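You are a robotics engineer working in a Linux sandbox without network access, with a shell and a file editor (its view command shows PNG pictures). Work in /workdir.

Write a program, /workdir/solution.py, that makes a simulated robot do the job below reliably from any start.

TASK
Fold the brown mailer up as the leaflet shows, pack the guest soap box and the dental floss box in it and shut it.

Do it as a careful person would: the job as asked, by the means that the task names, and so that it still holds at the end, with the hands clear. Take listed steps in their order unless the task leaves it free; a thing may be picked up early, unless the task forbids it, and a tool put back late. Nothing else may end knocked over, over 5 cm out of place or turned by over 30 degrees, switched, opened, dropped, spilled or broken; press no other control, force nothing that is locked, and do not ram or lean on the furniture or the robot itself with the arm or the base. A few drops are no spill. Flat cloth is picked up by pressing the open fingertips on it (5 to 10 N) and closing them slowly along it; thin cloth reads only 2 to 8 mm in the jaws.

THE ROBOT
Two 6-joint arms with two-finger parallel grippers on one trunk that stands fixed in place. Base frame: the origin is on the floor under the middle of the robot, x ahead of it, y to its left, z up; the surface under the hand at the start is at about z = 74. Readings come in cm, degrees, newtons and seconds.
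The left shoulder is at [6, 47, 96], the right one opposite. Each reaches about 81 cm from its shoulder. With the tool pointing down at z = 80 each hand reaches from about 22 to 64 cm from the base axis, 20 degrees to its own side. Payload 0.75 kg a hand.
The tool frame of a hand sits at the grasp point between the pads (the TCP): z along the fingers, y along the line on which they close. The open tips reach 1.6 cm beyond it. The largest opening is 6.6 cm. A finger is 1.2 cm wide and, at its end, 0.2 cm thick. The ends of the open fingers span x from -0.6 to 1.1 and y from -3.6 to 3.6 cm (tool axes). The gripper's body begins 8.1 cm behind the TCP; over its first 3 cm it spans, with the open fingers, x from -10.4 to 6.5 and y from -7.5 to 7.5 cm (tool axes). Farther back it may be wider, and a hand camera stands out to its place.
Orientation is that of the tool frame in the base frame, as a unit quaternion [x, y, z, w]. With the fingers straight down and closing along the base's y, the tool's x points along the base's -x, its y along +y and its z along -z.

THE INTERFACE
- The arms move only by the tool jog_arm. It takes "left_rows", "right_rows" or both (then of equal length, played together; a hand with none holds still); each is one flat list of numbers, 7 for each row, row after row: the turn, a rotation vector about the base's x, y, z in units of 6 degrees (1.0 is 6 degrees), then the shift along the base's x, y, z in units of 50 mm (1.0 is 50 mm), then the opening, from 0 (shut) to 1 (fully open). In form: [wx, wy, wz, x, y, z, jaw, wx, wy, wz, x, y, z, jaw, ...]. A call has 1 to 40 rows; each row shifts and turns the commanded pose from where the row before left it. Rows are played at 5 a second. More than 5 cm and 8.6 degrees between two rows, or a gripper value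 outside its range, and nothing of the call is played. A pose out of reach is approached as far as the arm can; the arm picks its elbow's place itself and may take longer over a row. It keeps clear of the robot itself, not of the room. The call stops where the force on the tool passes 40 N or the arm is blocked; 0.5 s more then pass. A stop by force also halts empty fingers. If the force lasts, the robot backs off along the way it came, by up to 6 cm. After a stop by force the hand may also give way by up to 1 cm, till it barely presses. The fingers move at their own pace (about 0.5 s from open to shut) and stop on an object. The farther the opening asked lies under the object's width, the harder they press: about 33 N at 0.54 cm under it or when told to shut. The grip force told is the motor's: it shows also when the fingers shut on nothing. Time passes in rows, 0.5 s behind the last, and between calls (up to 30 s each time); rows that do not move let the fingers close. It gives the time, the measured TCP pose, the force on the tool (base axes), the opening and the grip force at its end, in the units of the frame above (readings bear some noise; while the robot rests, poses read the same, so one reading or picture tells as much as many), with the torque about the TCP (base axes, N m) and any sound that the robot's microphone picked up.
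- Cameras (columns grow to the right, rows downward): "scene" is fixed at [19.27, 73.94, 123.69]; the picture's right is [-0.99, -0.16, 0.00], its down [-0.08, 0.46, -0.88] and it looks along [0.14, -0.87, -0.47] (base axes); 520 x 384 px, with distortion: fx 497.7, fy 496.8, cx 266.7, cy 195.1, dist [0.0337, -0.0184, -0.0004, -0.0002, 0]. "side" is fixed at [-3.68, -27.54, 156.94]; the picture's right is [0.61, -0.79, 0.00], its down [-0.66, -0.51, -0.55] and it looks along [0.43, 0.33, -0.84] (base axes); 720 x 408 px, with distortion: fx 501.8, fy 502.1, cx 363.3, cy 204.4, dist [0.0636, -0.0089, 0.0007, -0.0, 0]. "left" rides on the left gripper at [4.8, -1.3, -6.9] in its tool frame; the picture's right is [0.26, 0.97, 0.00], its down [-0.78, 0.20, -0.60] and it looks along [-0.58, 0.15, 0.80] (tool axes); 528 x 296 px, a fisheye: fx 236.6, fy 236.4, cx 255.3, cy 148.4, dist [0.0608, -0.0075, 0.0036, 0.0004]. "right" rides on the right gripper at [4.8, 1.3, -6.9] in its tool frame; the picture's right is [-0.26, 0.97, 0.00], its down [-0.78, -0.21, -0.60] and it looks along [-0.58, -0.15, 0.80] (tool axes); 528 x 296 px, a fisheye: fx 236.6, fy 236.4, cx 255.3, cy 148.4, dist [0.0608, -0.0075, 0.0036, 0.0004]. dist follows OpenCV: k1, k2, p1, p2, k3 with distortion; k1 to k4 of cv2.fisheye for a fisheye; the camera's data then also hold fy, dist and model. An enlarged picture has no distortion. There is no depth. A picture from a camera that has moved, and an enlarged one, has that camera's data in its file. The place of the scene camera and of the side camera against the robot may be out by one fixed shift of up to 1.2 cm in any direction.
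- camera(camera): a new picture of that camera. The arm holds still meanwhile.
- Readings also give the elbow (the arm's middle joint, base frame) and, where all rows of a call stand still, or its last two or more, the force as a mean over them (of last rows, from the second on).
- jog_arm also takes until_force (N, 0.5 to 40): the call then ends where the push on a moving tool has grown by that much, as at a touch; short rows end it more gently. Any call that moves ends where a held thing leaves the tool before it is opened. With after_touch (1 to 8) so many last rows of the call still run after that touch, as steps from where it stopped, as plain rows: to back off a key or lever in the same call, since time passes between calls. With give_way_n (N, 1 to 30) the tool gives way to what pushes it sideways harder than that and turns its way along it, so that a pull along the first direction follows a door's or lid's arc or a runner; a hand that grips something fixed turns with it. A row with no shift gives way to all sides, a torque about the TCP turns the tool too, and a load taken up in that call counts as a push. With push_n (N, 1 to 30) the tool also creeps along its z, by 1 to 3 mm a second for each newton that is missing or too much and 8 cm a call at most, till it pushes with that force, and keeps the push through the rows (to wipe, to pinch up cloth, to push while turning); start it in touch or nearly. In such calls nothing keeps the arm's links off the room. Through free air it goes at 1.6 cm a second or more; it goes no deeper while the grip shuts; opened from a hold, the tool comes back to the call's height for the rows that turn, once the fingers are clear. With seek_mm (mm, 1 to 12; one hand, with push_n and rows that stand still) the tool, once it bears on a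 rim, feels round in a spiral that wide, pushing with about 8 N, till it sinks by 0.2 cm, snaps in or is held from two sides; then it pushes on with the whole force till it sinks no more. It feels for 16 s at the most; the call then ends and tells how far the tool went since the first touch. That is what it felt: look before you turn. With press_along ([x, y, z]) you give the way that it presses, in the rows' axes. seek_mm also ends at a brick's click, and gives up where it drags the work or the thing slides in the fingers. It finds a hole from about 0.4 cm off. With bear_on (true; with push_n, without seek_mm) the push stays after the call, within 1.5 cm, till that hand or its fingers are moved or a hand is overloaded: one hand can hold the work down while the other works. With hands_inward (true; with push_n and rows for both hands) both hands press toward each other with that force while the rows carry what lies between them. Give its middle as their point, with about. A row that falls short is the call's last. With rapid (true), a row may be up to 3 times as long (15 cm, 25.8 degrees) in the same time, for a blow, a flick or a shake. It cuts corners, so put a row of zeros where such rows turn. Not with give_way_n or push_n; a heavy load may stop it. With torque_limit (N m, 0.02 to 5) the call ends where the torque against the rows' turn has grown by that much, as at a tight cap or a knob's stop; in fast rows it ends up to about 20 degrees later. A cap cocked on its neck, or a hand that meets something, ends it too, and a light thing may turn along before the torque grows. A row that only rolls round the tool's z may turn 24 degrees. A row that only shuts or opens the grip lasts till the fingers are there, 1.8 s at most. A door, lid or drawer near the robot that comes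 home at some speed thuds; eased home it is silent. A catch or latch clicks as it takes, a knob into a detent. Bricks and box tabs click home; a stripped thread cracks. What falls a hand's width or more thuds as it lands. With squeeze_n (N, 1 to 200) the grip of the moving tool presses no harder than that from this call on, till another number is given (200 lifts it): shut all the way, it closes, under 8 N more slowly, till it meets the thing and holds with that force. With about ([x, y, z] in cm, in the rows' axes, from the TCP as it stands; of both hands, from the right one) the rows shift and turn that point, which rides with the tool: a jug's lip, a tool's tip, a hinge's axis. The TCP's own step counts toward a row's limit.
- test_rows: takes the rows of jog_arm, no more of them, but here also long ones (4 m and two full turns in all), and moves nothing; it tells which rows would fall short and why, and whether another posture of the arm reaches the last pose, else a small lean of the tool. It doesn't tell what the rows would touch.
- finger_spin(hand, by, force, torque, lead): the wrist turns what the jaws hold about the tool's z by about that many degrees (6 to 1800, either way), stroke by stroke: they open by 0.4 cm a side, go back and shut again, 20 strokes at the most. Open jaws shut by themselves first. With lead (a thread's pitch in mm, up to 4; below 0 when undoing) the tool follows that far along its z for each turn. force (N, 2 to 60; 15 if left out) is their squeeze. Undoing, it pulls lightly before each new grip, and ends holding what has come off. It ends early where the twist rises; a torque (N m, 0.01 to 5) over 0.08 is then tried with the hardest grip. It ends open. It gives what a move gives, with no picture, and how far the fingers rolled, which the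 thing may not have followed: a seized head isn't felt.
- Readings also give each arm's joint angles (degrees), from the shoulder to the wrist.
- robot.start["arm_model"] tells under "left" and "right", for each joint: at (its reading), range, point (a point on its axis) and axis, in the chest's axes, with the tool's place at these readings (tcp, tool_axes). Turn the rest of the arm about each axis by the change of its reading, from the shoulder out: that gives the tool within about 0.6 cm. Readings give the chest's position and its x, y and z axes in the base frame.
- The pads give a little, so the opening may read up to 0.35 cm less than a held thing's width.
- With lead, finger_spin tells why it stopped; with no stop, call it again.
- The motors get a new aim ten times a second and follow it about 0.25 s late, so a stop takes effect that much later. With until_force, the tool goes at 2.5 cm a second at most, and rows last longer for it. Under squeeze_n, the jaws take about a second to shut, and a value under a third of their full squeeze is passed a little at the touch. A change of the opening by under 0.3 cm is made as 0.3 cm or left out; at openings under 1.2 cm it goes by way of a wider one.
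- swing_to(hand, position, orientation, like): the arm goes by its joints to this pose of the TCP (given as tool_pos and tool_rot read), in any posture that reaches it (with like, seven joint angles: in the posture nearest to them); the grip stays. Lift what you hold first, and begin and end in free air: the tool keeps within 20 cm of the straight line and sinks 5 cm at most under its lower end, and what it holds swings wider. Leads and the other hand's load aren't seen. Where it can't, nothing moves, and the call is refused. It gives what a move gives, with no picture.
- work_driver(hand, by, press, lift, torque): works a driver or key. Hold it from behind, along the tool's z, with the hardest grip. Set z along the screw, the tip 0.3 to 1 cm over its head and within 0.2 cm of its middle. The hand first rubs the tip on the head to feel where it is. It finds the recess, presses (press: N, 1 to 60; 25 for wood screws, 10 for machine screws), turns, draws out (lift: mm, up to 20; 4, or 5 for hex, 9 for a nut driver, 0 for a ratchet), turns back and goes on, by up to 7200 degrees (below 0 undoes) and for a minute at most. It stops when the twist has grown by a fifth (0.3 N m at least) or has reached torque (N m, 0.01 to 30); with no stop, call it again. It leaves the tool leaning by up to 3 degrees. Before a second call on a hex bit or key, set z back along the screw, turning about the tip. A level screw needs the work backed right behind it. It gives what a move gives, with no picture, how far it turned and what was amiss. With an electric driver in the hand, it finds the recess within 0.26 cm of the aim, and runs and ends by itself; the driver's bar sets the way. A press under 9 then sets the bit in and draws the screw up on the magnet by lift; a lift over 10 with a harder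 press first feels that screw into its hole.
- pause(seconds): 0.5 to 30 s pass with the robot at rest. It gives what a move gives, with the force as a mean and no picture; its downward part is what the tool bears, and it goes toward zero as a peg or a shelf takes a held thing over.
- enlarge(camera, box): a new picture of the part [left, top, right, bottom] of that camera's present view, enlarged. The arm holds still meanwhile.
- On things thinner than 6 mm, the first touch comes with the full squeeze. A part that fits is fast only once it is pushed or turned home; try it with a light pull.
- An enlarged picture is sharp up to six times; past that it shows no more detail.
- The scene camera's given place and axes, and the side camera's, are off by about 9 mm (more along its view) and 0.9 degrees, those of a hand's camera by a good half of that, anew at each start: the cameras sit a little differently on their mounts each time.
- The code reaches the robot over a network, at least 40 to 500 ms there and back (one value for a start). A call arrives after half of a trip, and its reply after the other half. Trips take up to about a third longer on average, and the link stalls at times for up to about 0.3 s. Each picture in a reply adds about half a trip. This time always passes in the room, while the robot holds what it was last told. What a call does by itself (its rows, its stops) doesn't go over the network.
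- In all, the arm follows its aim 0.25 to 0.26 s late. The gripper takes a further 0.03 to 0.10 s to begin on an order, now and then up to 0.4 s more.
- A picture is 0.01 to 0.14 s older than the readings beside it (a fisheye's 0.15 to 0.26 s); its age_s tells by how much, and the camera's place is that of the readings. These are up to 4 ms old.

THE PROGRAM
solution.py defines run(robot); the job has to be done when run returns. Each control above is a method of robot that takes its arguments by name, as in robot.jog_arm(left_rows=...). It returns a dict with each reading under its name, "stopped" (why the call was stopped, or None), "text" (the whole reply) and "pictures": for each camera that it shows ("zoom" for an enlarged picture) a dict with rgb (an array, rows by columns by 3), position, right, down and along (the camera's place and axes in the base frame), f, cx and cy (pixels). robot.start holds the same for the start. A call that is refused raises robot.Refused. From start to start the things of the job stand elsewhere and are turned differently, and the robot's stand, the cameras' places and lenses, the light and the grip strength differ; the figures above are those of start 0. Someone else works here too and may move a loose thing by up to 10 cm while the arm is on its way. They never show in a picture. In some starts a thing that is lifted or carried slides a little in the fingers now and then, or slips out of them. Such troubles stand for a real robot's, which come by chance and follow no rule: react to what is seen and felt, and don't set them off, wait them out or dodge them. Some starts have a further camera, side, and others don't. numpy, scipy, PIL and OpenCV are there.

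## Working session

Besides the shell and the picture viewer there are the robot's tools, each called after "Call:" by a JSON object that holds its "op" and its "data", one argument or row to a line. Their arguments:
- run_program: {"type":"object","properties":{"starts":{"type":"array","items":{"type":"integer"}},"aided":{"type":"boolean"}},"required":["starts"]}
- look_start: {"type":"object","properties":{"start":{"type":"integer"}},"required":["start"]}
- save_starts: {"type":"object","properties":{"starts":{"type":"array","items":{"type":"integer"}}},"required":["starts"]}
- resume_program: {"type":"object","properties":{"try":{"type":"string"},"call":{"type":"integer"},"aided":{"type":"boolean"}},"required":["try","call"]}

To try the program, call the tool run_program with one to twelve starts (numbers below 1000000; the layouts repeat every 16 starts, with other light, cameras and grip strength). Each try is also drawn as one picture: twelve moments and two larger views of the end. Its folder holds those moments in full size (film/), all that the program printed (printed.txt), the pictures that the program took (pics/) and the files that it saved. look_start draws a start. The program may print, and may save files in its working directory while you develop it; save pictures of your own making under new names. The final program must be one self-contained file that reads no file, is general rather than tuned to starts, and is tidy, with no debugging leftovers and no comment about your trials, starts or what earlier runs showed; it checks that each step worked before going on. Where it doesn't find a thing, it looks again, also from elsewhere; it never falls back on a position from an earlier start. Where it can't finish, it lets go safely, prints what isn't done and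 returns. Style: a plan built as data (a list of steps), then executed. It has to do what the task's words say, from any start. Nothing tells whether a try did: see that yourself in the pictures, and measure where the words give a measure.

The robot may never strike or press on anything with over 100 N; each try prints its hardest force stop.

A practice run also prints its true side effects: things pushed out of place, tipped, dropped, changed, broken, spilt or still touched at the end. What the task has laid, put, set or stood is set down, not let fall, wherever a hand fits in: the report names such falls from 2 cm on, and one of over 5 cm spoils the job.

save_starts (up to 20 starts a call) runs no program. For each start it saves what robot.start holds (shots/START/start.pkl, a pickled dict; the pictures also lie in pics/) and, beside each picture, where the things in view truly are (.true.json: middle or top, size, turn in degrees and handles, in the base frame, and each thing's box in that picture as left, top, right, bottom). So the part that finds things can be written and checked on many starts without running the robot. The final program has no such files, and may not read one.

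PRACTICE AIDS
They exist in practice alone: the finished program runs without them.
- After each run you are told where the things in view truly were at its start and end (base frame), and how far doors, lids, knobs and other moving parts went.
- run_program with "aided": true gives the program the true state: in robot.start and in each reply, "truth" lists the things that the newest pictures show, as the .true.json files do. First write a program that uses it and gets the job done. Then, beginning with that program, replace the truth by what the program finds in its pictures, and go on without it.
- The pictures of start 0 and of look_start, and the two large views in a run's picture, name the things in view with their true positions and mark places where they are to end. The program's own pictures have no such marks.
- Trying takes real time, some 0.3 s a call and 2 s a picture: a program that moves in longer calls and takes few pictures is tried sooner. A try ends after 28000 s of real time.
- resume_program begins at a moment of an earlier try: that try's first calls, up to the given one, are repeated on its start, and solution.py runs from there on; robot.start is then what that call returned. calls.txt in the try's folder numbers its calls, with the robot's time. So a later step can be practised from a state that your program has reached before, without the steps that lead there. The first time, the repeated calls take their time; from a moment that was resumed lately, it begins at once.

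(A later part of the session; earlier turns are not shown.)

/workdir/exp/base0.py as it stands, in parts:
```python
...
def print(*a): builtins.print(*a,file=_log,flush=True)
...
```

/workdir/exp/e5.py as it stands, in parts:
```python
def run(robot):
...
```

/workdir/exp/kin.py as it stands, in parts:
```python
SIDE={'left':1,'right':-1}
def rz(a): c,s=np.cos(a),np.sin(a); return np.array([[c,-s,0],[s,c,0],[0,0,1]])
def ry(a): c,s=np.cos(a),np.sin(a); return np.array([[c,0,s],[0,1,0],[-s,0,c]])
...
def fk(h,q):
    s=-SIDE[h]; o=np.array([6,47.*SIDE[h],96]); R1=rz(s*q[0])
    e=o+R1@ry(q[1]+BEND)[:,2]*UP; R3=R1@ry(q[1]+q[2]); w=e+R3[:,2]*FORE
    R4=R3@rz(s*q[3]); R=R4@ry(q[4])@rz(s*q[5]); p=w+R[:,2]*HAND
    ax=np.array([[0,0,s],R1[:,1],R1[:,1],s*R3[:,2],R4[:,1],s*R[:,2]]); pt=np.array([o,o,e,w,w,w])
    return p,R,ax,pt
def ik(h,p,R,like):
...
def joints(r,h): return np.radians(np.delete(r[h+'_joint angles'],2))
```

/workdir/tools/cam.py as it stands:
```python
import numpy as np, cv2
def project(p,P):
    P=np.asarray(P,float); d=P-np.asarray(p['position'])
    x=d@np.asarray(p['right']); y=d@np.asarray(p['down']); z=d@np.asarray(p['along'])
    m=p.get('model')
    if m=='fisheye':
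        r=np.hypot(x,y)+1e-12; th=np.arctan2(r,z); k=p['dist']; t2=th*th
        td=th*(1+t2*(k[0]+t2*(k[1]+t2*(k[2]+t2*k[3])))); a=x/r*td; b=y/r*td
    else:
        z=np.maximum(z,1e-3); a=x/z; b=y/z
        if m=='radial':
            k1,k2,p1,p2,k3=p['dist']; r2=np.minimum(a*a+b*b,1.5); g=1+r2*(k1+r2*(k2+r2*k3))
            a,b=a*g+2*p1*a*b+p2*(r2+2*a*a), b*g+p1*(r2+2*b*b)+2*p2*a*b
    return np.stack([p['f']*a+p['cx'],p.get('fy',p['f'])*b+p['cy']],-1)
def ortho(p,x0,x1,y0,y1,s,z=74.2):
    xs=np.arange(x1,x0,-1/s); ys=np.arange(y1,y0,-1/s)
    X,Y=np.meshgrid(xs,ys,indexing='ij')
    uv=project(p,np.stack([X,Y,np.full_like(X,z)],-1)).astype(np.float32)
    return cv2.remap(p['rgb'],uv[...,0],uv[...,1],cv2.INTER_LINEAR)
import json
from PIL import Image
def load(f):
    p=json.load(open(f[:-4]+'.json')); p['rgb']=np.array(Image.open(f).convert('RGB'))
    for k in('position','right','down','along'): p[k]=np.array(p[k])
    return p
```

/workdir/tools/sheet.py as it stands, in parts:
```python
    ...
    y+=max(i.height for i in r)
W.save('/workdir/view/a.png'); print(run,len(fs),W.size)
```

```bash
cd /workdir; cat > tools/servo.py <<'E'
import numpy as np,pickle
from scipy.spatial.transform import Rotation as Rot
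from scipy.optimize import least_squares
np.set_printoptions(precision=2,suppress=True,linewidth=200)
exec(open('exp/kin.py').read())
def grav(h,q):
    p,R,ax,pt=fk(h,q); t=np.zeros(6)
    for m,c,n in[(0.8,0.35*pt[1]+0.65*pt[2],2),(0.75,0.4*pt[2]+0.6*pt[3],3),(0.8,pt[3]+R[:,2]*9,5)]:
        t[:n]+=np.cross(ax[:n],(c-pt[:n])/100)[:,2]*-9.81*m
    return t
for run in('013_start12','013_start23'):
    D=pickle.load(open(f'runs/{run}/data.pkl','rb'))
    for h in SIDE:
        O=(Rot.from_quat(D[0]['r'][h+'_tool_rot']).inv()*Rot.from_quat([0,1,0,0])).as_matrix()
        def build(off):
            S=[];E=[];G=[];T=[]
            for d0,d in zip(D[:20],D[1:21]):
                r=d['r']; p=np.array(r[h+'_tool_pos']); R=Rot.from_quat(r[h+'_tool_rot']).as_matrix()
                q=ik(h,p,R,joints(r,h))
                if q is None: continue
                c,C=d['cmd'][h]; c0,C0=d0['cmd'][h]
                qc=ik(h,c+off,C@O,q)
                qb=ik(h,c+off+(c0-c)*0.15,Rot.from_rotvec(Rot.from_matrix(C0@C.T).as_rotvec()*0.15).as_matrix()@C@O,q)
                if qc is None or qb is None or np.linalg.norm(c-p)>1.5: continue
                _,_,ax,pt=fk(h,q); F=np.array(r[h+'_wrist_force']); M=np.array(r[h+'_wrist_torque'])
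                T.append(np.r_[np.cross(ax,(p-pt)/100)[:3]@F,(ax@M)[3:]])
                S.append(np.degrees(qc-qb)/0.15); E.append(np.degrees(q-qc)); G.append(grav(h,q))
            return np.array(S),np.array(E),np.array(G),np.array(T)
        def res(x):
            S,E,G,T=build(x[:3]); return ((E+np.sign(S)*x[3:9]-G*np.r_[0,x[9:13],0])*(np.abs(S)>2.5)).ravel()
        s=least_squares(res,[0]*13,loss='soft_l1',f_scale=0.05)
        print(run,h,'off',s.x[:3],'dead',s.x[3:9],'g',s.x[9:],'rms',s.fun.reshape(-1,6).std(0))
        r=D[0]['r']; q=ik(h,np.array(r[h+'_tool_pos']),Rot.from_quat(r[h+'_tool_rot']).as_matrix(),joints(r,h)); print('  start dq',np.degrees(q-ik(h,r[h+'_tool_pos']+s.x[:3],ry(np.pi),q)),grav(h,q))
        if run.endswith('23') and h=='left':
            for S,E,G,T in zip(*build(s.x[:3])): print('   ',S.round(0),E,G[1:5].round(1),T.round(1))
E
python3 tools/servo.py
```

```text
013_start12 left off [0.1  0.1  0.79] dead [0.13 0.79 0.43 0.27 0.21 0.24] g [ 0.13  0.11  0.31 -0.58] rms [0.11 0.14 0.23 0.1  0.29 0.18]
  start dq [ 0.21  0.87  0.11 -0.08  0.09 -0.14] [ 0.    7.35  3.66  0.   -0.01  0.  ]
013_start12 right off [-0.04 -0.16  0.73] dead [ 0.26  0.83  0.29  0.2  -0.04  0.35] g [ 0.19 -0.03  0.26  0.92] rms [0.09 0.13 0.22 0.22 0.28 0.33]
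  start dq [ 0.09  1.11 -0.24  0.05  0.02 -0.14] [ 0.    6.66  3.62 -0.   -0.01  0.  ]
013_start23 left off [-0.02  0.14  0.75] dead [0.23 0.8  0.42 0.21 0.33 0.33] g [ 0.19 -0.06  0.94 -0.93] rms [0.06 0.1  0.18 0.18 0.23 0.23]
  start dq [ 0.04  1.08 -0.17  0.12  0.05 -0.09] [ 0.    6.71  3.65 -0.   -0.01  0.  ]
    [ -1.   2.  12.  -0. -16.  -1.] [-0.04  0.66 -0.76  0.21  0.41 -0.58] [ 6.5  3.5 -0.   0. ] [ 0.2 -1.6 -1.6 -0.1  0.2 -0. ]
    [ -6.   2.  14.  22. -24. -23.] [ 0.18  1.76 -0.75 -0.29  0.53  0.13] [ 6.2  3.1 -0.1  0.1] [-0.5 -0.4 -2.8 -0.1  0.2 -0.1]
    [ -6.   6.   9.  50.  -7. -54.] [ 0.34  0.46 -0.59 -0.62  0.32  0.47] [ 5.9  2.6 -0.2 -0. ] [-0.5 -2.  -1.9 -0.1  0.2 -0.1]
    [-9.  6. -4.  3. 18. -7.] [ 0.32  0.36  0.29 -0.37 -0.34  0.23] [ 6.   2.3 -0.3 -0.3] [ 0.8 -0.3  1.8 -0.1 -0.2 -0.1]
    [ -0.  -7.  -3.  -6.   7. -30.] [ 0.3   2.02  0.17 -0.12 -0.08  0.34] [ 5.8  2.7 -0.3 -0.2] [ 0.   2.3  1.8  0.1 -0.2  0. ]
    [ -0.   0.  -1.  -1.   1. -39.] [ 0.24  1.7   0.22 -0.12 -0.03  0.67] [ 5.9  2.7 -0.3 -0.2] [ 0.1  2.   1.6  0.1 -0.2  0.1]
    [  9.  10. -15. -28.   1.  28.] [-0.11  0.79 -0.06  0.02  0.53 -0.33] [ 6.8  3.  -0.2 -0. ] [ 0.3  0.4  2.7  0.1 -0.   0. ]
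    [  7.   2.  -5. -22.  11.  19.] [-0.15  0.61  0.21  0.47  0.16 -0.62] [ 6.9  3.1 -0.  -0. ] [ 0.   1.2  3.6  0.1 -0.2  0. ]
    [  5. -14.   8.  -1.   6.  46.] [-0.27  1.78 -0.37  0.5  -0.52 -0.62] [ 5.7  3.2 -0.  -0. ] [-0.1  0.3 -2.4  0.  -0.2 -0. ]
    [  1.  10.   3.  -2. -12.  82.] [-0.03  0.41 -0.67 -0.12  0.42  0.17] [6.  2.8 0.  0. ] [-0.1 -1.7 -1.8  0.1  0.2  0. ]
    [ -4.  -1. -12.   0.  14.  46.] [ 0.27  1.71  0.57 -0.25 -0.32 -0.35] [ 6.3  3.1  0.  -0. ] [ 0.4  2.3  1.4 -0.1 -0.2 -0. ]
    [ -3.   3.   7.  21. -19. -19.] [ 0.33  0.39 -0.47 -0.79  0.22  0.54] [ 6.2  3.  -0.1  0.1] [ 0.2 -1.7 -1.6 -0.   0.2 -0. ]
    [ -8.  13. -31.   8.  35.  38.] [ 0.16  0.77 -0.06 -0.35  0.13 -0.29] [ 7.5  3.3 -0.2 -0.1] [ 0.8  1.2  3.2 -0.1 -0.2 -0. ]
    [  1.  14. -14.  -3.  11. -67.] [-0.01  0.66  0.32 -0.03 -0.31  0.01] [ 8.2  3.1 -0.2 -0.3] [ 0.6  1.2  3.3  0.  -0.2  0. ]
    [ -0.  -3.  -4.   1.   7. -58.] [ 0.14  2.41  0.21 -0.1  -0.09  0.36] [ 8.2  3.2 -0.2 -0.3] [ 0.1  2.2  0.7 -0.1 -0.2 -0. ]
    [ 25. -11.  28. -66. -27.  66.] [-0.25  1.97 -0.53  0.51  0.17 -0.58] [6.4 3.3 0.2 0.1] [ 0.5 -0.4 -3.1  0.   0.2  0. ]
    [ 0.  7.  2. -5. -8. 51.] [-0.2   0.35  0.04  0.06 -0.37 -0.29] [6.5 3.  0.2 0.1] [-0.1 -1.5 -1.2  0.1  0.2  0. ]
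    [-10.   1.  -5.  34.  20. -76.] [ 0.17  1.72  0.67 -0.   -0.49 -0.18] [ 6.1  3.  -0.1  0.1] [ 0.5  2.4  1.6 -0.  -0.2 -0. ]
    [ 6.  9.  1. -5. -7.  9.] [-0.2   0.3  -0.13  0.31  0.02 -0.27] [ 6.4  2.7 -0.1  0.1] [-0.3 -1.5 -1.3  0.1  0.3  0.1]
    [ 0.  3.  0.  1. -3. -1.] [-0.15  0.4  -0.3  -0.12  0.18 -0.23] [ 6.5  2.5 -0.   0.1] [ 0.1 -2.  -1.6 -0.   0.2 -0. ]
013_start23 right off [-0.01 -0.1   0.69] dead [0.14 0.69 0.44 0.14 0.22 0.26] g [ 0.2  -0.01  0.58  0.02] rms [0.07 0.1  0.14 0.14 0.2  0.17]
  start dq [ 0.11  0.92  0.05 -0.06  0.02 -0.23] [ 0.    6.03  3.66  0.   -0.01  0.  ]
```

```bash
cd /workdir; cat > exp/geo.py <<'E'
CARD=0.3
def _sym(half): return half+[(u,-v) for u,v in half[::-1]]
def _panels():
    P={'base':(None,(0,0),(1,0),_sym([(-5.15,8.82),(5.15,8.82)])),
       'front':('base',(-5.15,0),(-1,0),_sym([(-10.9,8.49),(-5.15,8.49)])),
       'back':('base',(5.15,0),(1,0),_sym([(5.15,8.49),(10.95,8.49)])),
       'lid':('back',(10.95,0),(1,0),_sym([(10.95,7.68),(20.88,7.68)])),
       'tuck':('lid',(20.88,0),(1,0),_sym([(20.88,7.24),(23.8,7.24),(24.93,6.94),(25.75,6.1),(26.04,5.0)]))}
    for h,s in SIDE.items():
        ear=[(5.47,8.49),(5.47,12.8),(5.88,13.2),(9.17,13.2),(10.62,10.8),(10.78,8.49)]
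        for n,par,piv,poly in[('back ear','back',8.49,ear),('front ear','front',8.49,[(-u,v) for u,v in ear]),
            ('wing','lid',7.68,[(11.28,7.68),(11.38,8.55),(11.72,9.35),(12.3,10.18),(13.15,11.0),(14.2,11.8),(15.45,12.58),(18.55,12.58),(20.27,7.68)]),
            ('outer','base',8.82,[(-5.15,8.82),(-5.29,9.4),(-5.29,14.63),(5.29,14.63),(5.29,9.4),(5.15,8.82)]),
            ('top',h+' outer',14.63,[(-4.9,14.63),(-4.9,15.31),(4.9,15.31),(4.9,14.63)]),
            ('inner',h+' top',15.31,[(-4.9,15.31),(-4.57,20.85),(4.57,20.85),(4.9,15.31)])]:
            P[h+' '+n]=(par,(0,s*piv),(0,s),[(u,s*v) for u,v in poly])
    out={}
    for n,(par,piv,d,poly) in P.items():
        poly=np.array(poly,float); e=np.roll(poly,-1,0)
        if (poly[:,0]*e[:,1]-poly[:,1]*e[:,0]).sum()<0: poly=poly[::-1]
        out[n]=dict(parent=par,pivot=np.array([*piv,CARD/2]),axis=np.array([d[1],-d[0],0.]),poly=poly)
    return out
PANELS=_panels()
def inside(poly,q):
    e=np.roll(poly,-1,0)-poly; n=np.stack([e[:,1],-e[:,0]],1); n/=np.linalg.norm(n,axis=1)[:,None]
    return -(q[...,:2]@n.T-(poly*n).sum(1)).max(-1)
def rim(step=0.4):
    pts=[];nrm=[];own=[]
    for i,(n,p) in enumerate(PANELS.items()):
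        for a,b in zip(p['poly'],np.roll(p['poly'],-1,0)):
            L=np.linalg.norm(b-a); k=max(1,int((L-0.2)/step)); t=(b-a)/L; o=np.array([t[1],-t[0]])
            for s in (np.arange(k)-(k-1)/2)*step+L/2:
                q=a+t*s
                if all(inside(w['poly'],q+o*0.05)<0 for w in PANELS.values()) and not(abs(q[0])<1.2 and abs(q[1])>20) and not(q[0]<-10 and abs(q[1])<1.4):
                    pts.append(q);nrm.append(o);own.append(i)
    for s in(1,-1):
        for u in np.arange(-0.8,0.81,0.4):
            for v,o in((8.0,1),(8.44,-1)): pts.append((u,s*v));nrm.append((0,s*o));own.append(0)
        for o in(1,-1): pts.append((o*1.07,s*8.22));nrm.append((-o,0));own.append(0)
    return np.array(pts),np.array(nrm,float),np.array(own)
E
cat > tools/flatfit.py <<'E'
import sys; sys.path.insert(0,'/workdir/tools')
from cam import *
import pickle
from scipy.spatial.transform import Rotation as Rot
np.set_printoptions(precision=2,suppress=True,linewidth=200)
exec(open('/workdir/exp/kin.py').read()); exec(open('/workdir/exp/geo.py').read())
RP,RN,RO=rim()
def fit(p,M,init=None,draw=False):
    a=np.radians(M['yaw']+90); Rm=rz(a); o=np.array([*M['centre'][:2],74.3])
    P=np.c_[RP,0*RO]@Rm.T+o; N=np.c_[RN,0*RO]@Rm.T; T=np.cross(N,[0,0,1])
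    img=p['rgb'].astype(np.float32); H,W=img.shape[:2]; bl=cv2.GaussianBlur(img,(0,0),1)
    dark=cv2.dilate(cv2.morphologyEx(((bl.max(2)<75)&(np.abs(bl[...,0]-bl[...,1])<8)).astype(np.uint8),cv2.MORPH_OPEN,np.ones((7,7))),np.ones((9,9)))
    lr=np.log((bl[...,0]+5)/(bl[...,1]+5)); lb=np.log((bl[...,1]+5)/(bl[...,2]+5)); card=((lr>0.08)&(lb>0.2)).astype(np.float32)
    feat=img[...,0]*1.0+1.0*(img[...,0]-img[...,1])
    C=np.stack([p['right'],p['down'],p['along']],1); u,_,vt=np.linalg.svd(C); C=u@vt; c=p['position'].copy()
    if init is not None: c=c+init[:3]; C=Rot.from_rotvec(init[3:]).as_matrix()@C
    for rng in[24,24,16,12,8,5,3,3,3]:
        q=dict(p,position=c,right=C[:,0],down=C[:,1],along=C[:,2])
        uv=project(q,P); G=np.stack([(project(q,P+e*0.01)-uv)/0.01 for e in np.eye(3)],-1)
        t=np.einsum('nij,nj->ni',G,T); t/=np.linalg.norm(t,axis=1)[:,None]; n=np.stack([t[:,1],-t[:,0]],1); n*=np.sign(np.einsum('ni,nij,nj->n',n,G,N))[:,None]
        s=np.arange(-rng-3,rng+3.01,0.5); g=(uv[:,None]+n[:,None]*s[None,:,None]).astype(np.float32)
        S=lambda im,g=g:cv2.remap(im,g[...,0],g[...,1],cv2.INTER_LINEAR,borderMode=cv2.BORDER_REPLICATE)
        f=sum(S(feat,g+(t[:,None]*k).astype(np.float32)) for k in(-1,0,1))/3
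        d=(f[:,4:-8]-f[:,8:-4])*(S(card)[:,:-12]>0.5)*(S(dark)[:,6:-6]==0); s=s[6:-6]
        k=np.argmax(np.minimum(d,60)*np.exp(-0.5*(s/rng/0.8)**2)+d*0.05,1); i=np.arange(len(k))
        for _ in range(3): k=np.clip(k,1,len(s)-2); k=k+np.argmax(np.stack([d[i,k-1],d[i,k]+1e-3,d[i,k+1]]),0)-1
        ok=(k>0)&(k<len(s)-1)&(d[i,k]>15)&(uv[:,0]>5)&(uv[:,1]>5)&(uv[:,0]<W-5)&(uv[:,1]<H-5)&(S(dark)[:,len(s)//2+6]==0); k=np.clip(k,1,len(s)-2)
        r=s[k]+0.25*(d[i,k-1]-d[i,k+1])/np.minimum(d[i,k-1]-2*d[i,k]+d[i,k+1],-1e-6)
        gn=np.einsum('ni,nij->nj',n,G); J=-np.c_[gn,np.cross(P-c,gn)][ok]; r=r[ok]; x=np.zeros(6)
        for _ in range(5):
            w=1/(1+((r-J@x)/(rng/5))**2)**2; A=J.T@(J*w[:,None])+np.diag([1]*3+[300]*3)*rng**2/9; x=np.linalg.solve(A,J.T@(w*r))
        c=c+x[:3]; C=Rot.from_rotvec(x[3:]).as_matrix()@C
    out=dict(c=c,C=C,n=(np.abs(r)<1).sum(),rms=np.median(np.abs(r)),info=A)
    if draw:
        im=cv2.resize(p['rgb'],None,fx=2,fy=2,interpolation=cv2.INTER_CUBIC)
        for (a,b),o in zip(uv*2+0.5,ok): cv2.circle(im,(int(round(a)),int(round(b))),1,(0,255,255) if o else (255,0,0),-1)
        out['im']=im
    return out
if __name__=='__main__':
  res={}
  for run in('013_start12','013_start23'):
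    D=pickle.load(open(f'/workdir/runs/{run}/data.pkl','rb'))
    for h in SIDE:
        L=[]
        for d in D[1:]:
            p=dict(d['pics'][h]); p['rgb']=cv2.imdecode(p['rgb'],1); r=d['r']
            f=fit(p,d['M']); C0=np.stack([p['right'],p['down'],p['along']],1); dR=f['C']@C0.T
            tip=np.array(r[h+'_tool_pos'])+Rot.from_quat(r[h+'_tool_rot']).apply([0,0,1.6]); t2=f['c']+dR@(tip-p['position'])
            L.append(dict(f,C0=C0,c0=p['position'],r=r,cmd=d['cmd'][h],tag=d['tag']))
            if run.endswith('12'): print(h[0],d['tag'],f['n'],'%.2f'%f['rms'],'dtip',t2-tip,'drot',np.degrees(Rot.from_matrix(dR).as_rotvec()).round(1),'z %.2f'%(t2[2]-74),r[h+'_wrist_force'][2])
        res[run,h]=L
  pickle.dump(res,open('/workdir/exp/fits.pkl','wb'))
E
time python3 tools/flatfit.py
```

```text
l free 194 0.18 dtip [-0.79 -0.69 -0.24] drot [-1.6 -1.4 -1.8] z 16.35 3.6
l free 215 0.18 dtip [-0.67 -0.62 -0.12] drot [-1.2 -1.9 -1.5] z 9.44 -2.0
l free 221 0.18 dtip [-0.59 -0.26 -0.21] drot [ 0.1 -2.5 -1.1] z 6.54 2.9
l free 222 0.15 dtip [-0.68 -0.15 -0.25] drot [ 0.4 -2.2 -0.7] z 6.12 2.0
l free 304 0.18 dtip [-0.58  0.19 -0.51] drot [ 0.5 -2.2 -0.7] z 10.72 -6.5
l free 284 0.20 dtip [-0.17  0.37 -0.79] drot [ 0.7 -2.6 -0.6] z 10.77 -3.1
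l free 239 0.17 dtip [-0.08  0.24 -0.37] drot [-0.1 -2.3 -1.1] z 7.97 0.5
l free 250 0.14 dtip [-0.15  0.04 -0.11] drot [-0.6 -1.6 -1.7] z 8.11 0.2
l free 252 0.13 dtip [-0.59 -0.2  -0.06] drot [-1.  -1.1 -1.8] z 13.68 -1.3
l free 112 0.13 dtip [-0.59 -1.31 -0.06] drot [-1.8 -1.5 -2. ] z 6.65 3.2
l free 57 0.17 dtip [ 0.24 -1.43 -0.31] drot [-1.8 -0.9 -1.7] z 11.18 -3.7
l free 119 0.14 dtip [ 0.09 -1.3   0.22] drot [-1.5 -2.6 -1.4] z 8.89 2.6
l free 131 0.26 dtip [ 0.66 -1.18 -0.72] drot [-1.3 -1.5 -1. ] z 13.42 -0.9
l free 105 0.12 dtip [-0.33 -1.18 -0.28] drot [-2.1 -1.8 -0.6] z 8.89 0.6
l free 182 0.16 dtip [-0.74 -0.55 -0.16] drot [-1.6 -1.5 -0.7] z 12.35 -4.6
l free 113 0.11 dtip [-0.89 -0.92 -0.18] drot [-1.2 -0.6 -2.4] z 13.17 -1.8
l free 132 0.11 dtip [-0.73 -1.53 -0.15] drot [-1.5 -0.8 -2.5] z 8.53 3.6
l free 216 0.19 dtip [-0.67 -0.61 -0.14] drot [-1.2 -2.  -1.6] z 8.99 -4.3
l free 154 0.16 dtip [-0.79 -0.72 -0.1 ] drot [-1.5 -1.5 -1.7] z 3.60 3.1
l press 109 0.10 dtip [-0.8  -0.72 -0.1 ] drot [-1.5 -1.6 -1.7] z 1.22 3.6
l press 102 0.12 dtip [-0.78 -0.73 -0.09] drot [-1.4 -1.6 -1.7] z 0.20 2.8
l press 99 0.11 dtip [-0.84 -0.71 -0.09] drot [-1.5 -1.6 -1.7] z 0.13 17.2
l press 100 0.11 dtip [-0.81 -0.71 -0.11] drot [-1.5 -1.6 -1.7] z 0.12 4.9
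l press 98 0.09 dtip [-0.9  -0.71 -0.06] drot [-1.5 -1.6 -1.8] z 0.16 25.1
l press 98 0.11 dtip [-0.81 -0.68 -0.1 ] drot [-1.5 -1.5 -1.8] z 0.17 -1.3
l press 110 0.10 dtip [-0.78 -0.71 -0.12] drot [-1.5 -1.5 -1.7] z 1.87 -6.2
l free 161 0.14 dtip [-0.58 -0.21 -0.21] drot [ 0.3 -2.4 -0.7] z 2.27 -5.5
l press 158 0.17 dtip [-0.66 -0.14 -0.24] drot [ 0.4 -2.2 -1. ] z 1.02 3.2
l press 154 0.16 dtip [-0.7  -0.07 -0.27] drot [ 0.5 -2.3 -1. ] z 0.21 11.6
l press 154 0.14 dtip [-0.77 -0.02 -0.26] drot [ 0.6 -2.3 -1. ] z 0.22 24.4
l press 140 0.19 dtip [-0.69 -0.03 -0.29] drot [ 0.7 -2.2 -0.9] z 0.52 0.3
l press 141 0.17 dtip [-0.72 -0.03 -0.28] drot [ 0.6 -2.3 -1.1] z 0.21 22.1
l press 152 0.16 dtip [-0.71 -0.07 -0.25] drot [ 0.5 -2.3 -1. ] z 0.29 -0.6
l press 158 0.14 dtip [-0.63 -0.16 -0.22] drot [ 0.2 -2.3 -1.1] z 1.91 -7.0
r free 222 0.15 dtip [-0.6   0.26  0.28] drot [-0.1  2.3  0.8] z 16.78 2.2
r free 221 0.14 dtip [-0.56  0.31  0.53] drot [0.3 1.9 0.8] z 10.78 0.9
r free 209 0.15 dtip [-0.43  0.45  0.86] drot [1.3 1.1 0.9] z 7.41 3.4
r free 236 0.14 dtip [-0.14  0.45  1.39] drot [2.3 0.7 0.6] z 7.65 3.0
r free 266 0.16 dtip [-0.55 -0.16  1.  ] drot [2.3 0.8 1.1] z 12.28 -5.4
r free 262 0.18 dtip [-0.49 -0.69  0.59] drot [1.9 0.8 1.2] z 12.23 -4.0
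r free 201 0.17 dtip [-0.68 -0.89  0.42] drot [0.8 1.7 1.2] z 8.71 1.3
r free 219 0.14 dtip [-0.76 -1.08  0.36] drot [-0.3  2.5  0.7] z 8.56 0.4
r free 292 0.18 dtip [-0.95 -0.33  0.28] drot [-0.1  2.4  0.6] z 14.04 -2.6
r free 87 0.13 dtip [0.06 0.44 0.27] drot [-0.   2.   0.4] z 6.99 3.8
r free 106 0.12 dtip [0.88 0.18 0.18] drot [0.2 2.3 0.5] z 11.78 -3.0
r free 162 0.16 dtip [0.89 0.14 0.42] drot [0.7 1.5 0.7] z 8.99 4.4
r free 145 0.22 dtip [ 1.23 -0.34 -0.11] drot [1.1 2.5 1.2] z 14.02 -1.0
r free 152 0.15 dtip [0.59 0.57 0.6 ] drot [2.2 2.1 0.9] z 9.68 0.9
r free 256 0.20 dtip [-0.21  0.38  1.11] drot [1.8 2.3 1. ] z 13.71 -3.8
r free 147 0.12 dtip [-0.48 -0.09 -0.21] drot [-1.1  1.9  0. ] z 13.07 -2.0
r free 162 0.16 dtip [0.34 0.07 0.05] drot [-1.3  1.5 -0.2] z 8.51 1.7
r free 216 0.15 dtip [-0.55  0.33  0.52] drot [0.3 1.9 0.7] z 9.84 -3.7
r free 195 0.17 dtip [-0.47  0.12  0.37] drot [0.2 1.9 0.6] z 4.00 4.1
r press 180 0.14 dtip [-0.48  0.09  0.38] drot [0.1 1.9 0.5] z 1.70 4.0
r press 173 0.17 dtip [-0.45  0.11  0.39] drot [0.1 1.9 0.4] z 0.68 3.4
r press 170 0.16 dtip [-0.5   0.12  0.44] drot [0.1 1.9 0.4] z 0.65 22.8
r press 174 0.16 dtip [-0.53  0.14  0.39] drot [0.2 1.9 0.4] z 0.66 1.9
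r press 170 0.14 dtip [-0.59  0.12  0.43] drot [0.2 1.9 0.4] z 0.65 29.5
r press 167 0.14 dtip [-0.51  0.14  0.35] drot [0.1 1.9 0.4] z 0.64 -1.7
r press 181 0.17 dtip [-0.5   0.17  0.37] drot [0.2 2.  0.4] z 2.63 -6.9
r free 185 0.16 dtip [-0.33  0.48  0.83] drot [1.6 1.1 0.7] z 3.35 -4.9
r press 172 0.18 dtip [-0.28  0.49  0.86] drot [1.7 0.9 0.6] z 1.97 2.5
r press 172 0.18 dtip [-0.32  0.56  0.9 ] drot [1.8 0.9 0.5] z 0.98 5.7
r press 168 0.20 dtip [-0.33  0.59  0.93] drot [1.8 0.7 0.5] z 0.93 19.8
r press 160 0.18 dtip [-0.27  0.58  0.91] drot [1.9 0.7 0.4] z 0.96 3.6
r press 164 0.18 dtip [-0.33  0.58  0.91] drot [1.8 0.7 0.4] z 0.90 12.2
r press 173 0.18 dtip [-0.29  0.56  0.85] drot [1.8 0.9 0.6] z 0.95 -5.2
r press 184 0.15 dtip [-0.36  0.5   0.83] drot [1.7 1.  0.6] z 3.17 -6.5
real	0m5.088s
user	0m4.939s
sys	0m0.251s
```

```bash
cd /workdir; cat > tools/calfit.py <<'E'
import numpy as np,pickle
from scipy.spatial.transform import Rotation as Rot
from scipy.optimize import least_squares
np.set_printoptions(precision=2,suppress=True,linewidth=200)
exec(open('exp/kin.py').read())
src=open('tools/servo.py').read(); exec(src[src.index('def grav'):src.index('for run')])
res=pickle.load(open('exp/fits.pkl','rb'))
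for (run,h),L in res.items():
    L=[l for l in L[:19] if l['rms']<0.3 and l['n']>50]
    for l in L:
        r=l['r']; l['p']=np.array(r[h+'_tool_pos']); l['R']=Rot.from_quat(r[h+'_tool_rot']).as_matrix(); q=ik(h,l['p'],l['R'],joints(r,h)); l['q']=joints(r,h) if q is None else q; l['g']=grav(h,l['q'])
    def model(x,l):
        p0,R0,_,_=fk(h,l['q']); p,R,_,_=fk(h,l['q']+np.radians(x[:6]+np.r_[0,x[15:19],0]*(l['g']-[0,6.5,3,0,0,0])))
        c=p+R@(R0.T@(l['c0']-p0)+x[6:9]); C=R@Rot.from_rotvec(np.radians(x[9:12])).as_matrix()@R0.T@l['C0']
        B=rz(np.radians(x[14])); o=np.array([33,-4,74]); return B@(c-o)+o+[x[12],x[13],0],B@C
    def f(x,sig):
        o=[]
        for l in L:
            c,C=model(x,l); w=Rot.from_matrix(l['C']@C.T).as_rotvec(); o.append(np.r_[l['c']-c+np.cross(w,l['p']-l['c0']),np.degrees(w)*0.3])
        return np.r_[np.ravel(o),x/sig*0.05]
    for name,g in(('offs',1e-4),('grav',1)):
        sig=np.r_[[2]*6,[0.4]*3,[0.5]*3,0.04,0.04,0.3,[g]*4]
        s=least_squares(f,np.zeros(19),args=(sig,),loss='soft_l1',f_scale=0.1)
        e=s.fun[:-19].reshape(-1,6)/[1,1,1,.3,.3,.3]
        print(run,h[0],name,len(L),'dq',s.x[:6],'cam',s.x[6:12],'M',s.x[14].round(2),'g',s.x[15:],'rms',e.std(0))
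    print('   cam in tool',np.mean([l['R'].T@(l['c0']-l['p']) for l in L],0),np.mean([l['R'].T@l['C0'] for l in L],0).T.round(4).tolist())
E
python3 tools/calfit.py
```

```text
013_start12 l offs 19 dq [ 0.66 -0.02  0.13 -0.46 -2.17 -1.46] cam [ 0.69 -0.03  0.07  0.19  0.53  0.07] M 0.56 g [ 0.  0.  0. -0.] rms [0.06 0.05 0.1  0.12 0.34 0.08]
013_start12 l grav 19 dq [ 0.62 -0.18  0.28 -0.39 -2.21 -1.47] cam [ 0.7  -0.02  0.09  0.18  0.5   0.06] M 0.51 g [ 0.05  0.05  0.36 -0.38] rms [0.06 0.04 0.09 0.12 0.31 0.07]
   cam in tool [ 4.81 -1.27 -7.03] [[0.2565, 0.9665, -0.0002], [-0.7761, 0.2059, -0.5961], [-0.5761, 0.153, 0.8029]]
013_start12 r offs 19 dq [-1.24  0.14 -0.25  1.5   1.88 -1.82] cam [ 0.66  0.76 -0.25 -0.2   0.16 -0.16] M 0.59 g [-0. -0. -0. -0.] rms [0.04 0.04 0.07 0.16 0.19 0.08]
013_start12 r grav 19 dq [-1.23  0.22 -0.33  1.44  1.86 -1.85] cam [ 0.66  0.76 -0.27 -0.19  0.19 -0.16] M 0.53 g [-0.01 -0.07 -0.55 -0.11] rms [0.04 0.04 0.08 0.14 0.19 0.08]
   cam in tool [ 4.72  1.26 -6.78] [[-0.2558, 0.9667, 0.0004], [-0.7764, -0.2052, -0.5958], [-0.5759, -0.1527, 0.8031]]
013_start23 l offs 19 dq [-0.3  -0.28  0.98 -0.1  -0.43  1.15] cam [-0.41 -0.19 -0.37 -0.71 -0.67 -0.03] M 0.09 g [ 0.  0. -0.  0.] rms [0.06 0.05 0.08 0.23 0.22 0.1 ]
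013_start23 l grav 19 dq [-0.25 -0.21  0.96 -0.25 -0.49  1.2 ] cam [-0.41 -0.19 -0.42 -0.68 -0.6  -0.04] M 0.13 g [-0.02  0.18 -0.63  0.16] rms [0.05 0.05 0.08 0.2  0.22 0.09]
   cam in tool [ 4.82 -1.27 -7.03] [[0.2557, 0.9668, -0.0001], [-0.776, 0.2052, -0.5963], [-0.5765, 0.1526, 0.8027]]
013_start23 r offs 19 dq [-0.17  0.3  -0.61  1.55 -0.04  0.71] cam [-0.01  0.1   0.43 -0.34 -0.22  0.03] M -0.11 g [ 0. -0.  0. -0.] rms [0.04 0.05 0.06 0.13 0.23 0.09]
013_start23 r grav 19 dq [-0.26  0.17 -0.45  1.66 -0.04  0.63] cam [ 0.    0.09  0.46 -0.33 -0.25  0.03] M -0.05 g [ 0.06 -0.08  0.53 -0.24] rms [0.05 0.05 0.06 0.14 0.22 0.07]
   cam in tool [ 4.71  1.26 -6.77] [[-0.2564, 0.9666, -0.0], [-0.7759, -0.2058, -0.5963], [-0.5764, -0.1528, 0.8027]]
```

```bash
cd /workdir; cat >> tools/calfit.py <<'E'
    x=s.x
    for l in res[run,h][19:]:
        r=l['r']
        if r[h+'_wrist_force'][2]>8:
            p=np.array(r[h+'_tool_pos']); R=Rot.from_quat(r[h+'_tool_rot']).as_matrix(); q=ik(h,p,R,joints(r,h)); p,R,_,_=fk(h,q+np.radians(x[:6]))
            print('      contact',(p+R@[0.33,0,1.6])[2].round(2),R[2],r[h+'_wrist_force'][2],end=';')
    print()
E
python3 tools/calfit.py | grep contact; python3 - <<'E'
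import sys; sys.path.insert(0,'/workdir/tools')
from cam import *
def frame(z,y):
    z=np.array(z,float); y=np.asarray(y,float); return np.stack([np.cross(y,z),y,z],1)
ims=[]
for f,a,ax,P,tippx,tipc in[('013',0,0,[32.06,-34.82,98.22],(268,208.5),0.33),('022',90,1,[31.84,-35.05,98.37],(271,207.5),0)]:
    p=load(f'/workdir/runs/005_start12/pics/{f}_zoom.png'); d=np.array([32,-35,98.])-p['position']; t=np.arctan2(d[1],d[0])+np.radians(a)
    from scipy.spatial.transform import Rotation as Rot
    R=Rot.from_rotvec(np.radians([0.6,2.3,0.6]) if a==0 else np.radians([1.2,3.6,0.4])).as_matrix()@frame([0,0,-1],[np.cos(t),np.sin(t),0]); s=28
    A,Z=np.meshgrid(np.arange(-14,10,1/s),np.arange(-13,3,1/s)); Q=np.zeros(A.shape+(3,)); Q[...,ax]=A; Q[...,2]=Z
    T=np.array([0,0,1.6]);T[ax]=tipc
    uv=(project(p,Q@R.T+P)-project(p,R@T+P)+tippx).astype(np.float32); im=cv2.remap((255*(p['rgb']/255)**0.6).astype(np.uint8),uv[...,0],uv[...,1],cv2.INTER_LINEAR)
    for g in range(-14,10,2): cv2.line(im,((g+14)*s,0),((g+14)*s,999),(0,120,255),1); cv2.putText(im,str(g),((g+14)*s+2,440),0,0.4,(255,0,0))
    for g in range(-12,3,2): cv2.line(im,(0,(g+13)*s),(999,(g+13)*s),(0,120,255),1); cv2.putText(im,str(g),(2,(g+13)*s-2),0,0.4,(255,0,0))
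    ims.append(im)
Image.fromarray(np.hstack(ims)).save('/workdir/view/a.png')
# platform front top edge: planes through image lines
def ray(p,u,v):
    a=cv2.undistortPoints(np.array([[[u,v]]],float),np.array([[p['f'],0,p['cx']],[0,p['fy'],p['cy']],[0,0,1]]),np.array(p['dist']))[0,0]
    return p['along']+a[0]*p['right']+a[1]*p['down']
for name,obs in(('top',[(1,(478,348)),(6,(450,233)),(7,(450,245)),(13,(400,300)),(9,(398,300)),(0,(346,250))]),('bottom',[(6,(450,277)),(7,(450,292)),(1,(420,345))])):
  A=[];B=[]
  for s,(u,v) in obs:
    p=load(f'/workdir/shots/{s}/pics/000_scene.png'); r=ray(p,u,v); n=np.array([r[2],-r[0]]); n/=np.linalg.norm(n); A.append(n);B.append(n@p['position'][[0,2]])
  x=np.linalg.lstsq(A,B,rcond=None)[0]; print(name,x,np.array(A)@x-B)
E
```

```text
      contact 74.34 [-0.04 -0.21 -0.98] 17.2;      contact 74.34 [-0.04 -0.2  -0.98] 25.1;      contact 74.39 [-0.05 -0.5  -0.86] 11.6;      contact 74.37 [-0.05 -0.51 -0.86] 24.4;      contact 74.38 [-0.06 -0.51 -0.86] 22.1;
      contact 74.17 [ 0.02  0.18 -0.98] 22.8;      contact 74.17 [ 0.03  0.18 -0.98] 29.5;      contact 74.26 [ 0.01  0.54 -0.84] 19.8;      contact 74.26 [ 0.01  0.54 -0.84] 12.2;
      contact 74.3 [-0.01 -0.18 -0.98] 12.3;      contact 74.27 [-0.01 -0.18 -0.98] 27.3;      contact 74.29 [-0.01 -0.18 -0.98] 29.2;      contact 74.34 [ 0.01 -0.5  -0.87] 16.8;      contact 74.3 [ 0.   -0.51 -0.86] 27.0;
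      contact 74.3 [ 0.    0.2  -0.98] 27.9;      contact 74.27 [ 0.    0.2  -0.98] 28.1;      contact 74.35 [ 0.01  0.52 -0.85] 8.3;      contact 74.34 [-0.    0.53 -0.85] 19.7;
top [18.54746153 83.7478055 ] [-0.39977236 -1.89322037 -0.32211404  4.62716121 -1.83659487 -0.81207817]
bottom [21.19006836 80.99508223] [-0.89009801  0.90095631 -0.0124019 ]
```

View /workdir/view/a.png

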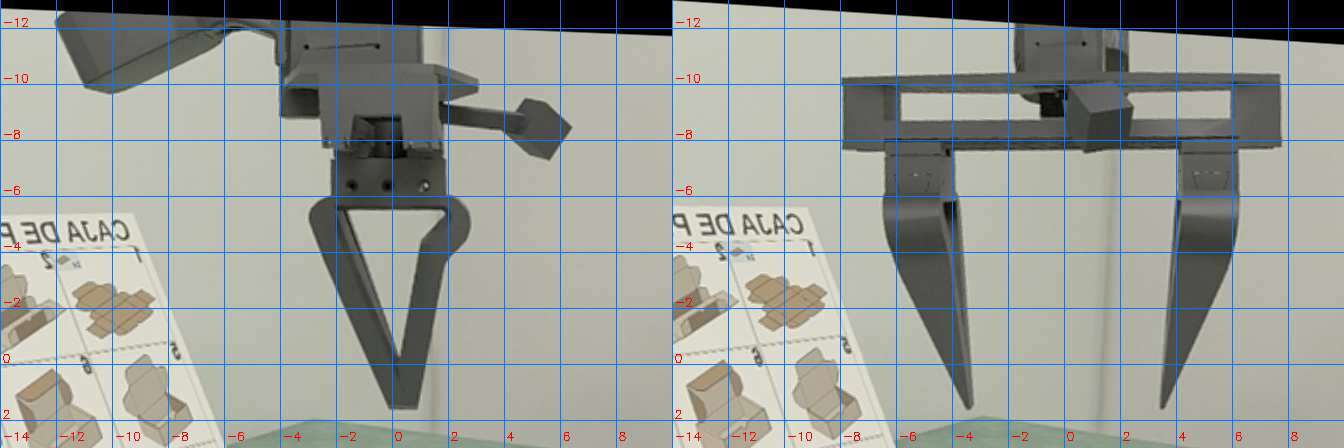

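```bash
cd /workdir; cat > tools/servo2.py <<'E'
import numpy as np,pickle
from scipy.spatial.transform import Rotation as Rot
np.set_printoptions(precision=2,suppress=True,linewidth=200)
exec(open('exp/kin.py').read())
for run in('013_start12',):
    D=pickle.load(open(f'runs/{run}/data.pkl','rb'))
    for h in SIDE:
        for d in D[19:]:
            r=d['r']; p=np.array(r[h+'_tool_pos']); R=Rot.from_quat(r[h+'_tool_rot']).as_matrix()
            q=ik(h,p,R,joints(r,h)); qc=ik(h,*d['cmd'][h],q)
            _,_,ax,pt=fk(h,q); F=np.array(r[h+'_wrist_force']); M=np.array(r[h+'_wrist_torque'])
            print(h[0],np.degrees(q-qc),np.cross(ax,(p-pt)/100)@F+ax@M,F,M,bool(r['stopped']))
        print(np.degrees(q))
E
python3 tools/servo2.py; for g in osmesa egl; do MUJOCO_GL=$g timeout 20 python3 -c "
import mujoco
m=mujoco.MjModel.from_xml_string('<mujoco><worldbody><geom size=\"1\"/></worldbody></mujoco>')
r=mujoco.Renderer(m); print('ok')" 2>&1 | tail -1; done
```

```text
l [-0.35 -1.42  1.14  0.68 -0.71 -0.75] [-0.01 -1.64 -1.5   0.22 -0.34  0.08] [ 1.3 -1.8  3.1] [0.05 0.19 0.04] False
l [-0.18 -1.48  1.49  0.36 -0.94 -0.4 ] [-0.2  -1.73 -1.22 -0.06 -0.19 -0.06] [ 1.2 -0.6  3.6] [ 0.14  0.08 -0.07] False
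l [-0.24 -1.47  1.59  0.42 -1.04 -0.53] [ 0.16 -1.3  -0.86  0.01 -0.07 -0.06] [ 0.4 -0.8  2.8] [ 0.14  0.09 -0.08] False
l [-0.35 -2.25  1.51  0.53 -0.17 -0.73] [-0.1  -5.87 -0.24 -0.06  1.54 -0.12] [-4.8  7.2 17.2] [ 0.2   0.25 -0.17] False
l [0. 0. 0. 0. 0. 0.] [ 0.09 -1.9  -0.37 -0.01  0.23 -0.09] [-1.3  1.7  4.9] [-0.08 -0.03 -0.09] True
l [-0.25 -2.05  1.01 -0.15  0.43 -0.16] [ 0.1  -6.98  3.29  0.03  3.83 -0.01] [-13.7  17.6  25.1] [-0.07  0.22 -0.05] False
l [-0.07  0.27  0.53 -0.4  -0.45  0.27] [-0.02  1.29  1.88 -0.06  0.7   0.03] [-2.6  3.3 -1.3] [-0.13 -0.08  0.04] False
l [-0.03  1.01  0.47 -0.19 -0.25  0.23] [-0.05  2.75  1.52  0.    0.04  0.09] [-0.4  0.3 -6.2] [-0.15 -0.09  0.11] False
l [ 0.31  0.8  -0.32 -0.23 -0.33  0.69] [-0.35  1.35 -1.16  0.04 -0.93 -0.06] [ 4.3 -4.3 -5.5] [ 0.04 -0.1  -0.01] False
l [ 0.19 -0.64 -0.14 -0.15  0.16  0.53] [-0.11 -1.33 -0.63  0.03  0.15 -0.06] [0.3 0.5 3.2] [ 0.02  0.12 -0.14] False
l [ 0.08 -0.99  0.07  0.07  0.41  0.43] [ 0.13 -3.69  0.34 -0.07  1.14 -0.06] [-4.3  5.8 11.6] [ 0.    0.21 -0.19] False
l [-0.06 -1.94  0.33  0.36  0.74  0.24] [ 0.41 -7.66  1.16 -0.1   2.41 -0.01] [-10.5  12.8  24.4] [-0.04  0.27 -0.18] False
l [-0.  0.  0.  0.  0.  0.] [0.21 0.01 0.25 0.08 0.19 0.09] [-0.9  0.2  0.3] [-0.06  0.05  0.07] True
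l [ 0.19 -1.73 -0.06  0.77  0.16  0.1 ] [ 0.82 -8.43 -1.87  0.58  1.72  0.12] [-6.3  5.3 22.1] [-0.13  0.23  0.  ] False
l [ 0.32  0.48 -0.44  0.61 -0.59 -0.41] [-0.02 -1.5  -3.42  0.65 -0.9   0.09] [ 4.9 -6.8 -0.6] [-0.08 -0.09  0.15] False
l [-0.02  1.01  0.12 -0.04 -0.46 -0.44] [-0.77  1.64 -1.51  0.18 -1.29  0.05] [ 5.7 -5.  -7. ] [-0.03 -0.12  0.12] False
[ 43.04  30.34 112.53  53.67  26.49  -3.78]
r [-0.32 -1.33  0.88  0.56 -0.36 -0.52] [-0.01 -1.67 -1.2   0.15 -0.08  0.03] [0.8 0.8 4.1] [-0.09  0.22  0.01] False
r [-0.26 -1.39  1.11  0.38 -0.55 -0.36] [ 0.1  -1.78 -1.37  0.05 -0.21 -0.05] [1.  1.2 4. ] [-0.13  0.11  0.07] False
r [-0.3  -1.32  1.1   0.55 -0.51 -0.44] [-0.1  -1.5  -1.16  0.07 -0.16  0.02] [1.2 0.9 3.4] [-0.13  0.16  0.01] False
r [-0.39 -2.28  1.19  0.41  0.28 -0.29] [-0.25 -7.42 -0.98 -0.03  1.43 -0.09] [-4.8 -6.6 22.8] [-0.23  0.32  0.15] False
r [0. 0. 0. 0. 0. 0.] [ 0.54 -0.62 -0.23  0.17  0.19  0.02] [-0.9  0.9  1.9] [-0.09  0.14  0.01] True
r [-0.32 -2.    0.57  0.    0.82  0.18] [-0.1  -7.56  3.56 -0.11  3.85  0.03] [-15.1 -16.7  29.5] [-0.07  0.15  0.  ] False
r [-0.14  0.53  0.1  -0.23 -0.33  0.44] [-0.15  0.48  0.15  0.   -0.2   0.03] [ 0.1 -0.2 -1.7] [ 0.17 -0.16 -0.06] False
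r [-0.23  0.86  0.29 -0.05 -0.    0.2 ] [-0.31  2.2   0.38 -0.08 -0.56  0.01] [ 1.9  1.1 -6.9] [ 0.19 -0.15 -0.04] False
r [ 0.05  0.94 -0.62 -0.84  0.4   1.45] [-0.62  0.69 -2.08  0.24 -0.98 -0.04] [ 6.4  4.2 -4.9] [0.03 0.14 0.13] False
r [ 0.11 -0.43 -0.36 -0.71  0.23  1.24] [ 0.42 -0.98 -0.55  0.08  0.41 -0.06] [-0.2  0.7  2.5] [0.07 0.16 0.16] False
r [ 0.04 -0.52 -0.04 -0.54  0.33  1.11] [ 0.26 -1.58  0.28 -0.07  0.72 -0.05] [-2.3 -2.1  5.7] [0.06 0.16 0.15] False
r [-0.11 -1.36  0.03 -0.46  0.73  0.91] [-0.23 -5.77  0.65 -0.12  1.61 -0.02] [-6.8 -8.5 19.8] [-0.01  0.15  0.11] False
r [0. 0. 0. 0. 0. 0.] [-0.69 -1.2  -0.2  -0.04  0.05 -0.03] [ 0.3 -2.4  3.6] [0.04 0.08 0.09] True
r [-0.14 -1.07 -0.36  0.32  0.74  0.29] [ 0.57 -4.38 -1.2   0.52  1.32  0.16] [-3.  -1.  12.2] [ 0.3   0.21 -0.06] False
r [-0.02  1.04 -0.36  0.21 -0.08 -0.51] [-0.23  0.69 -1.8   0.33 -0.94  0.03] [ 4.5  4.5 -5.2] [-0.05 -0.18 -0.14] False
r [-0.    1.11 -0.37  0.   -0.08 -0.19] [-0.45  1.43 -1.23  0.17 -1.1   0.03] [ 4.6  3.8 -6.5] [-0.05 -0.17 -0.13] False
[ 35.66  26.02 121.24  59.99  27.9  -17.35]
AttributeError: 'NoneType' object has no attribute 'glGetError'
AttributeError: 'NoneType' object has no attribute 'eglQueryString'
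```

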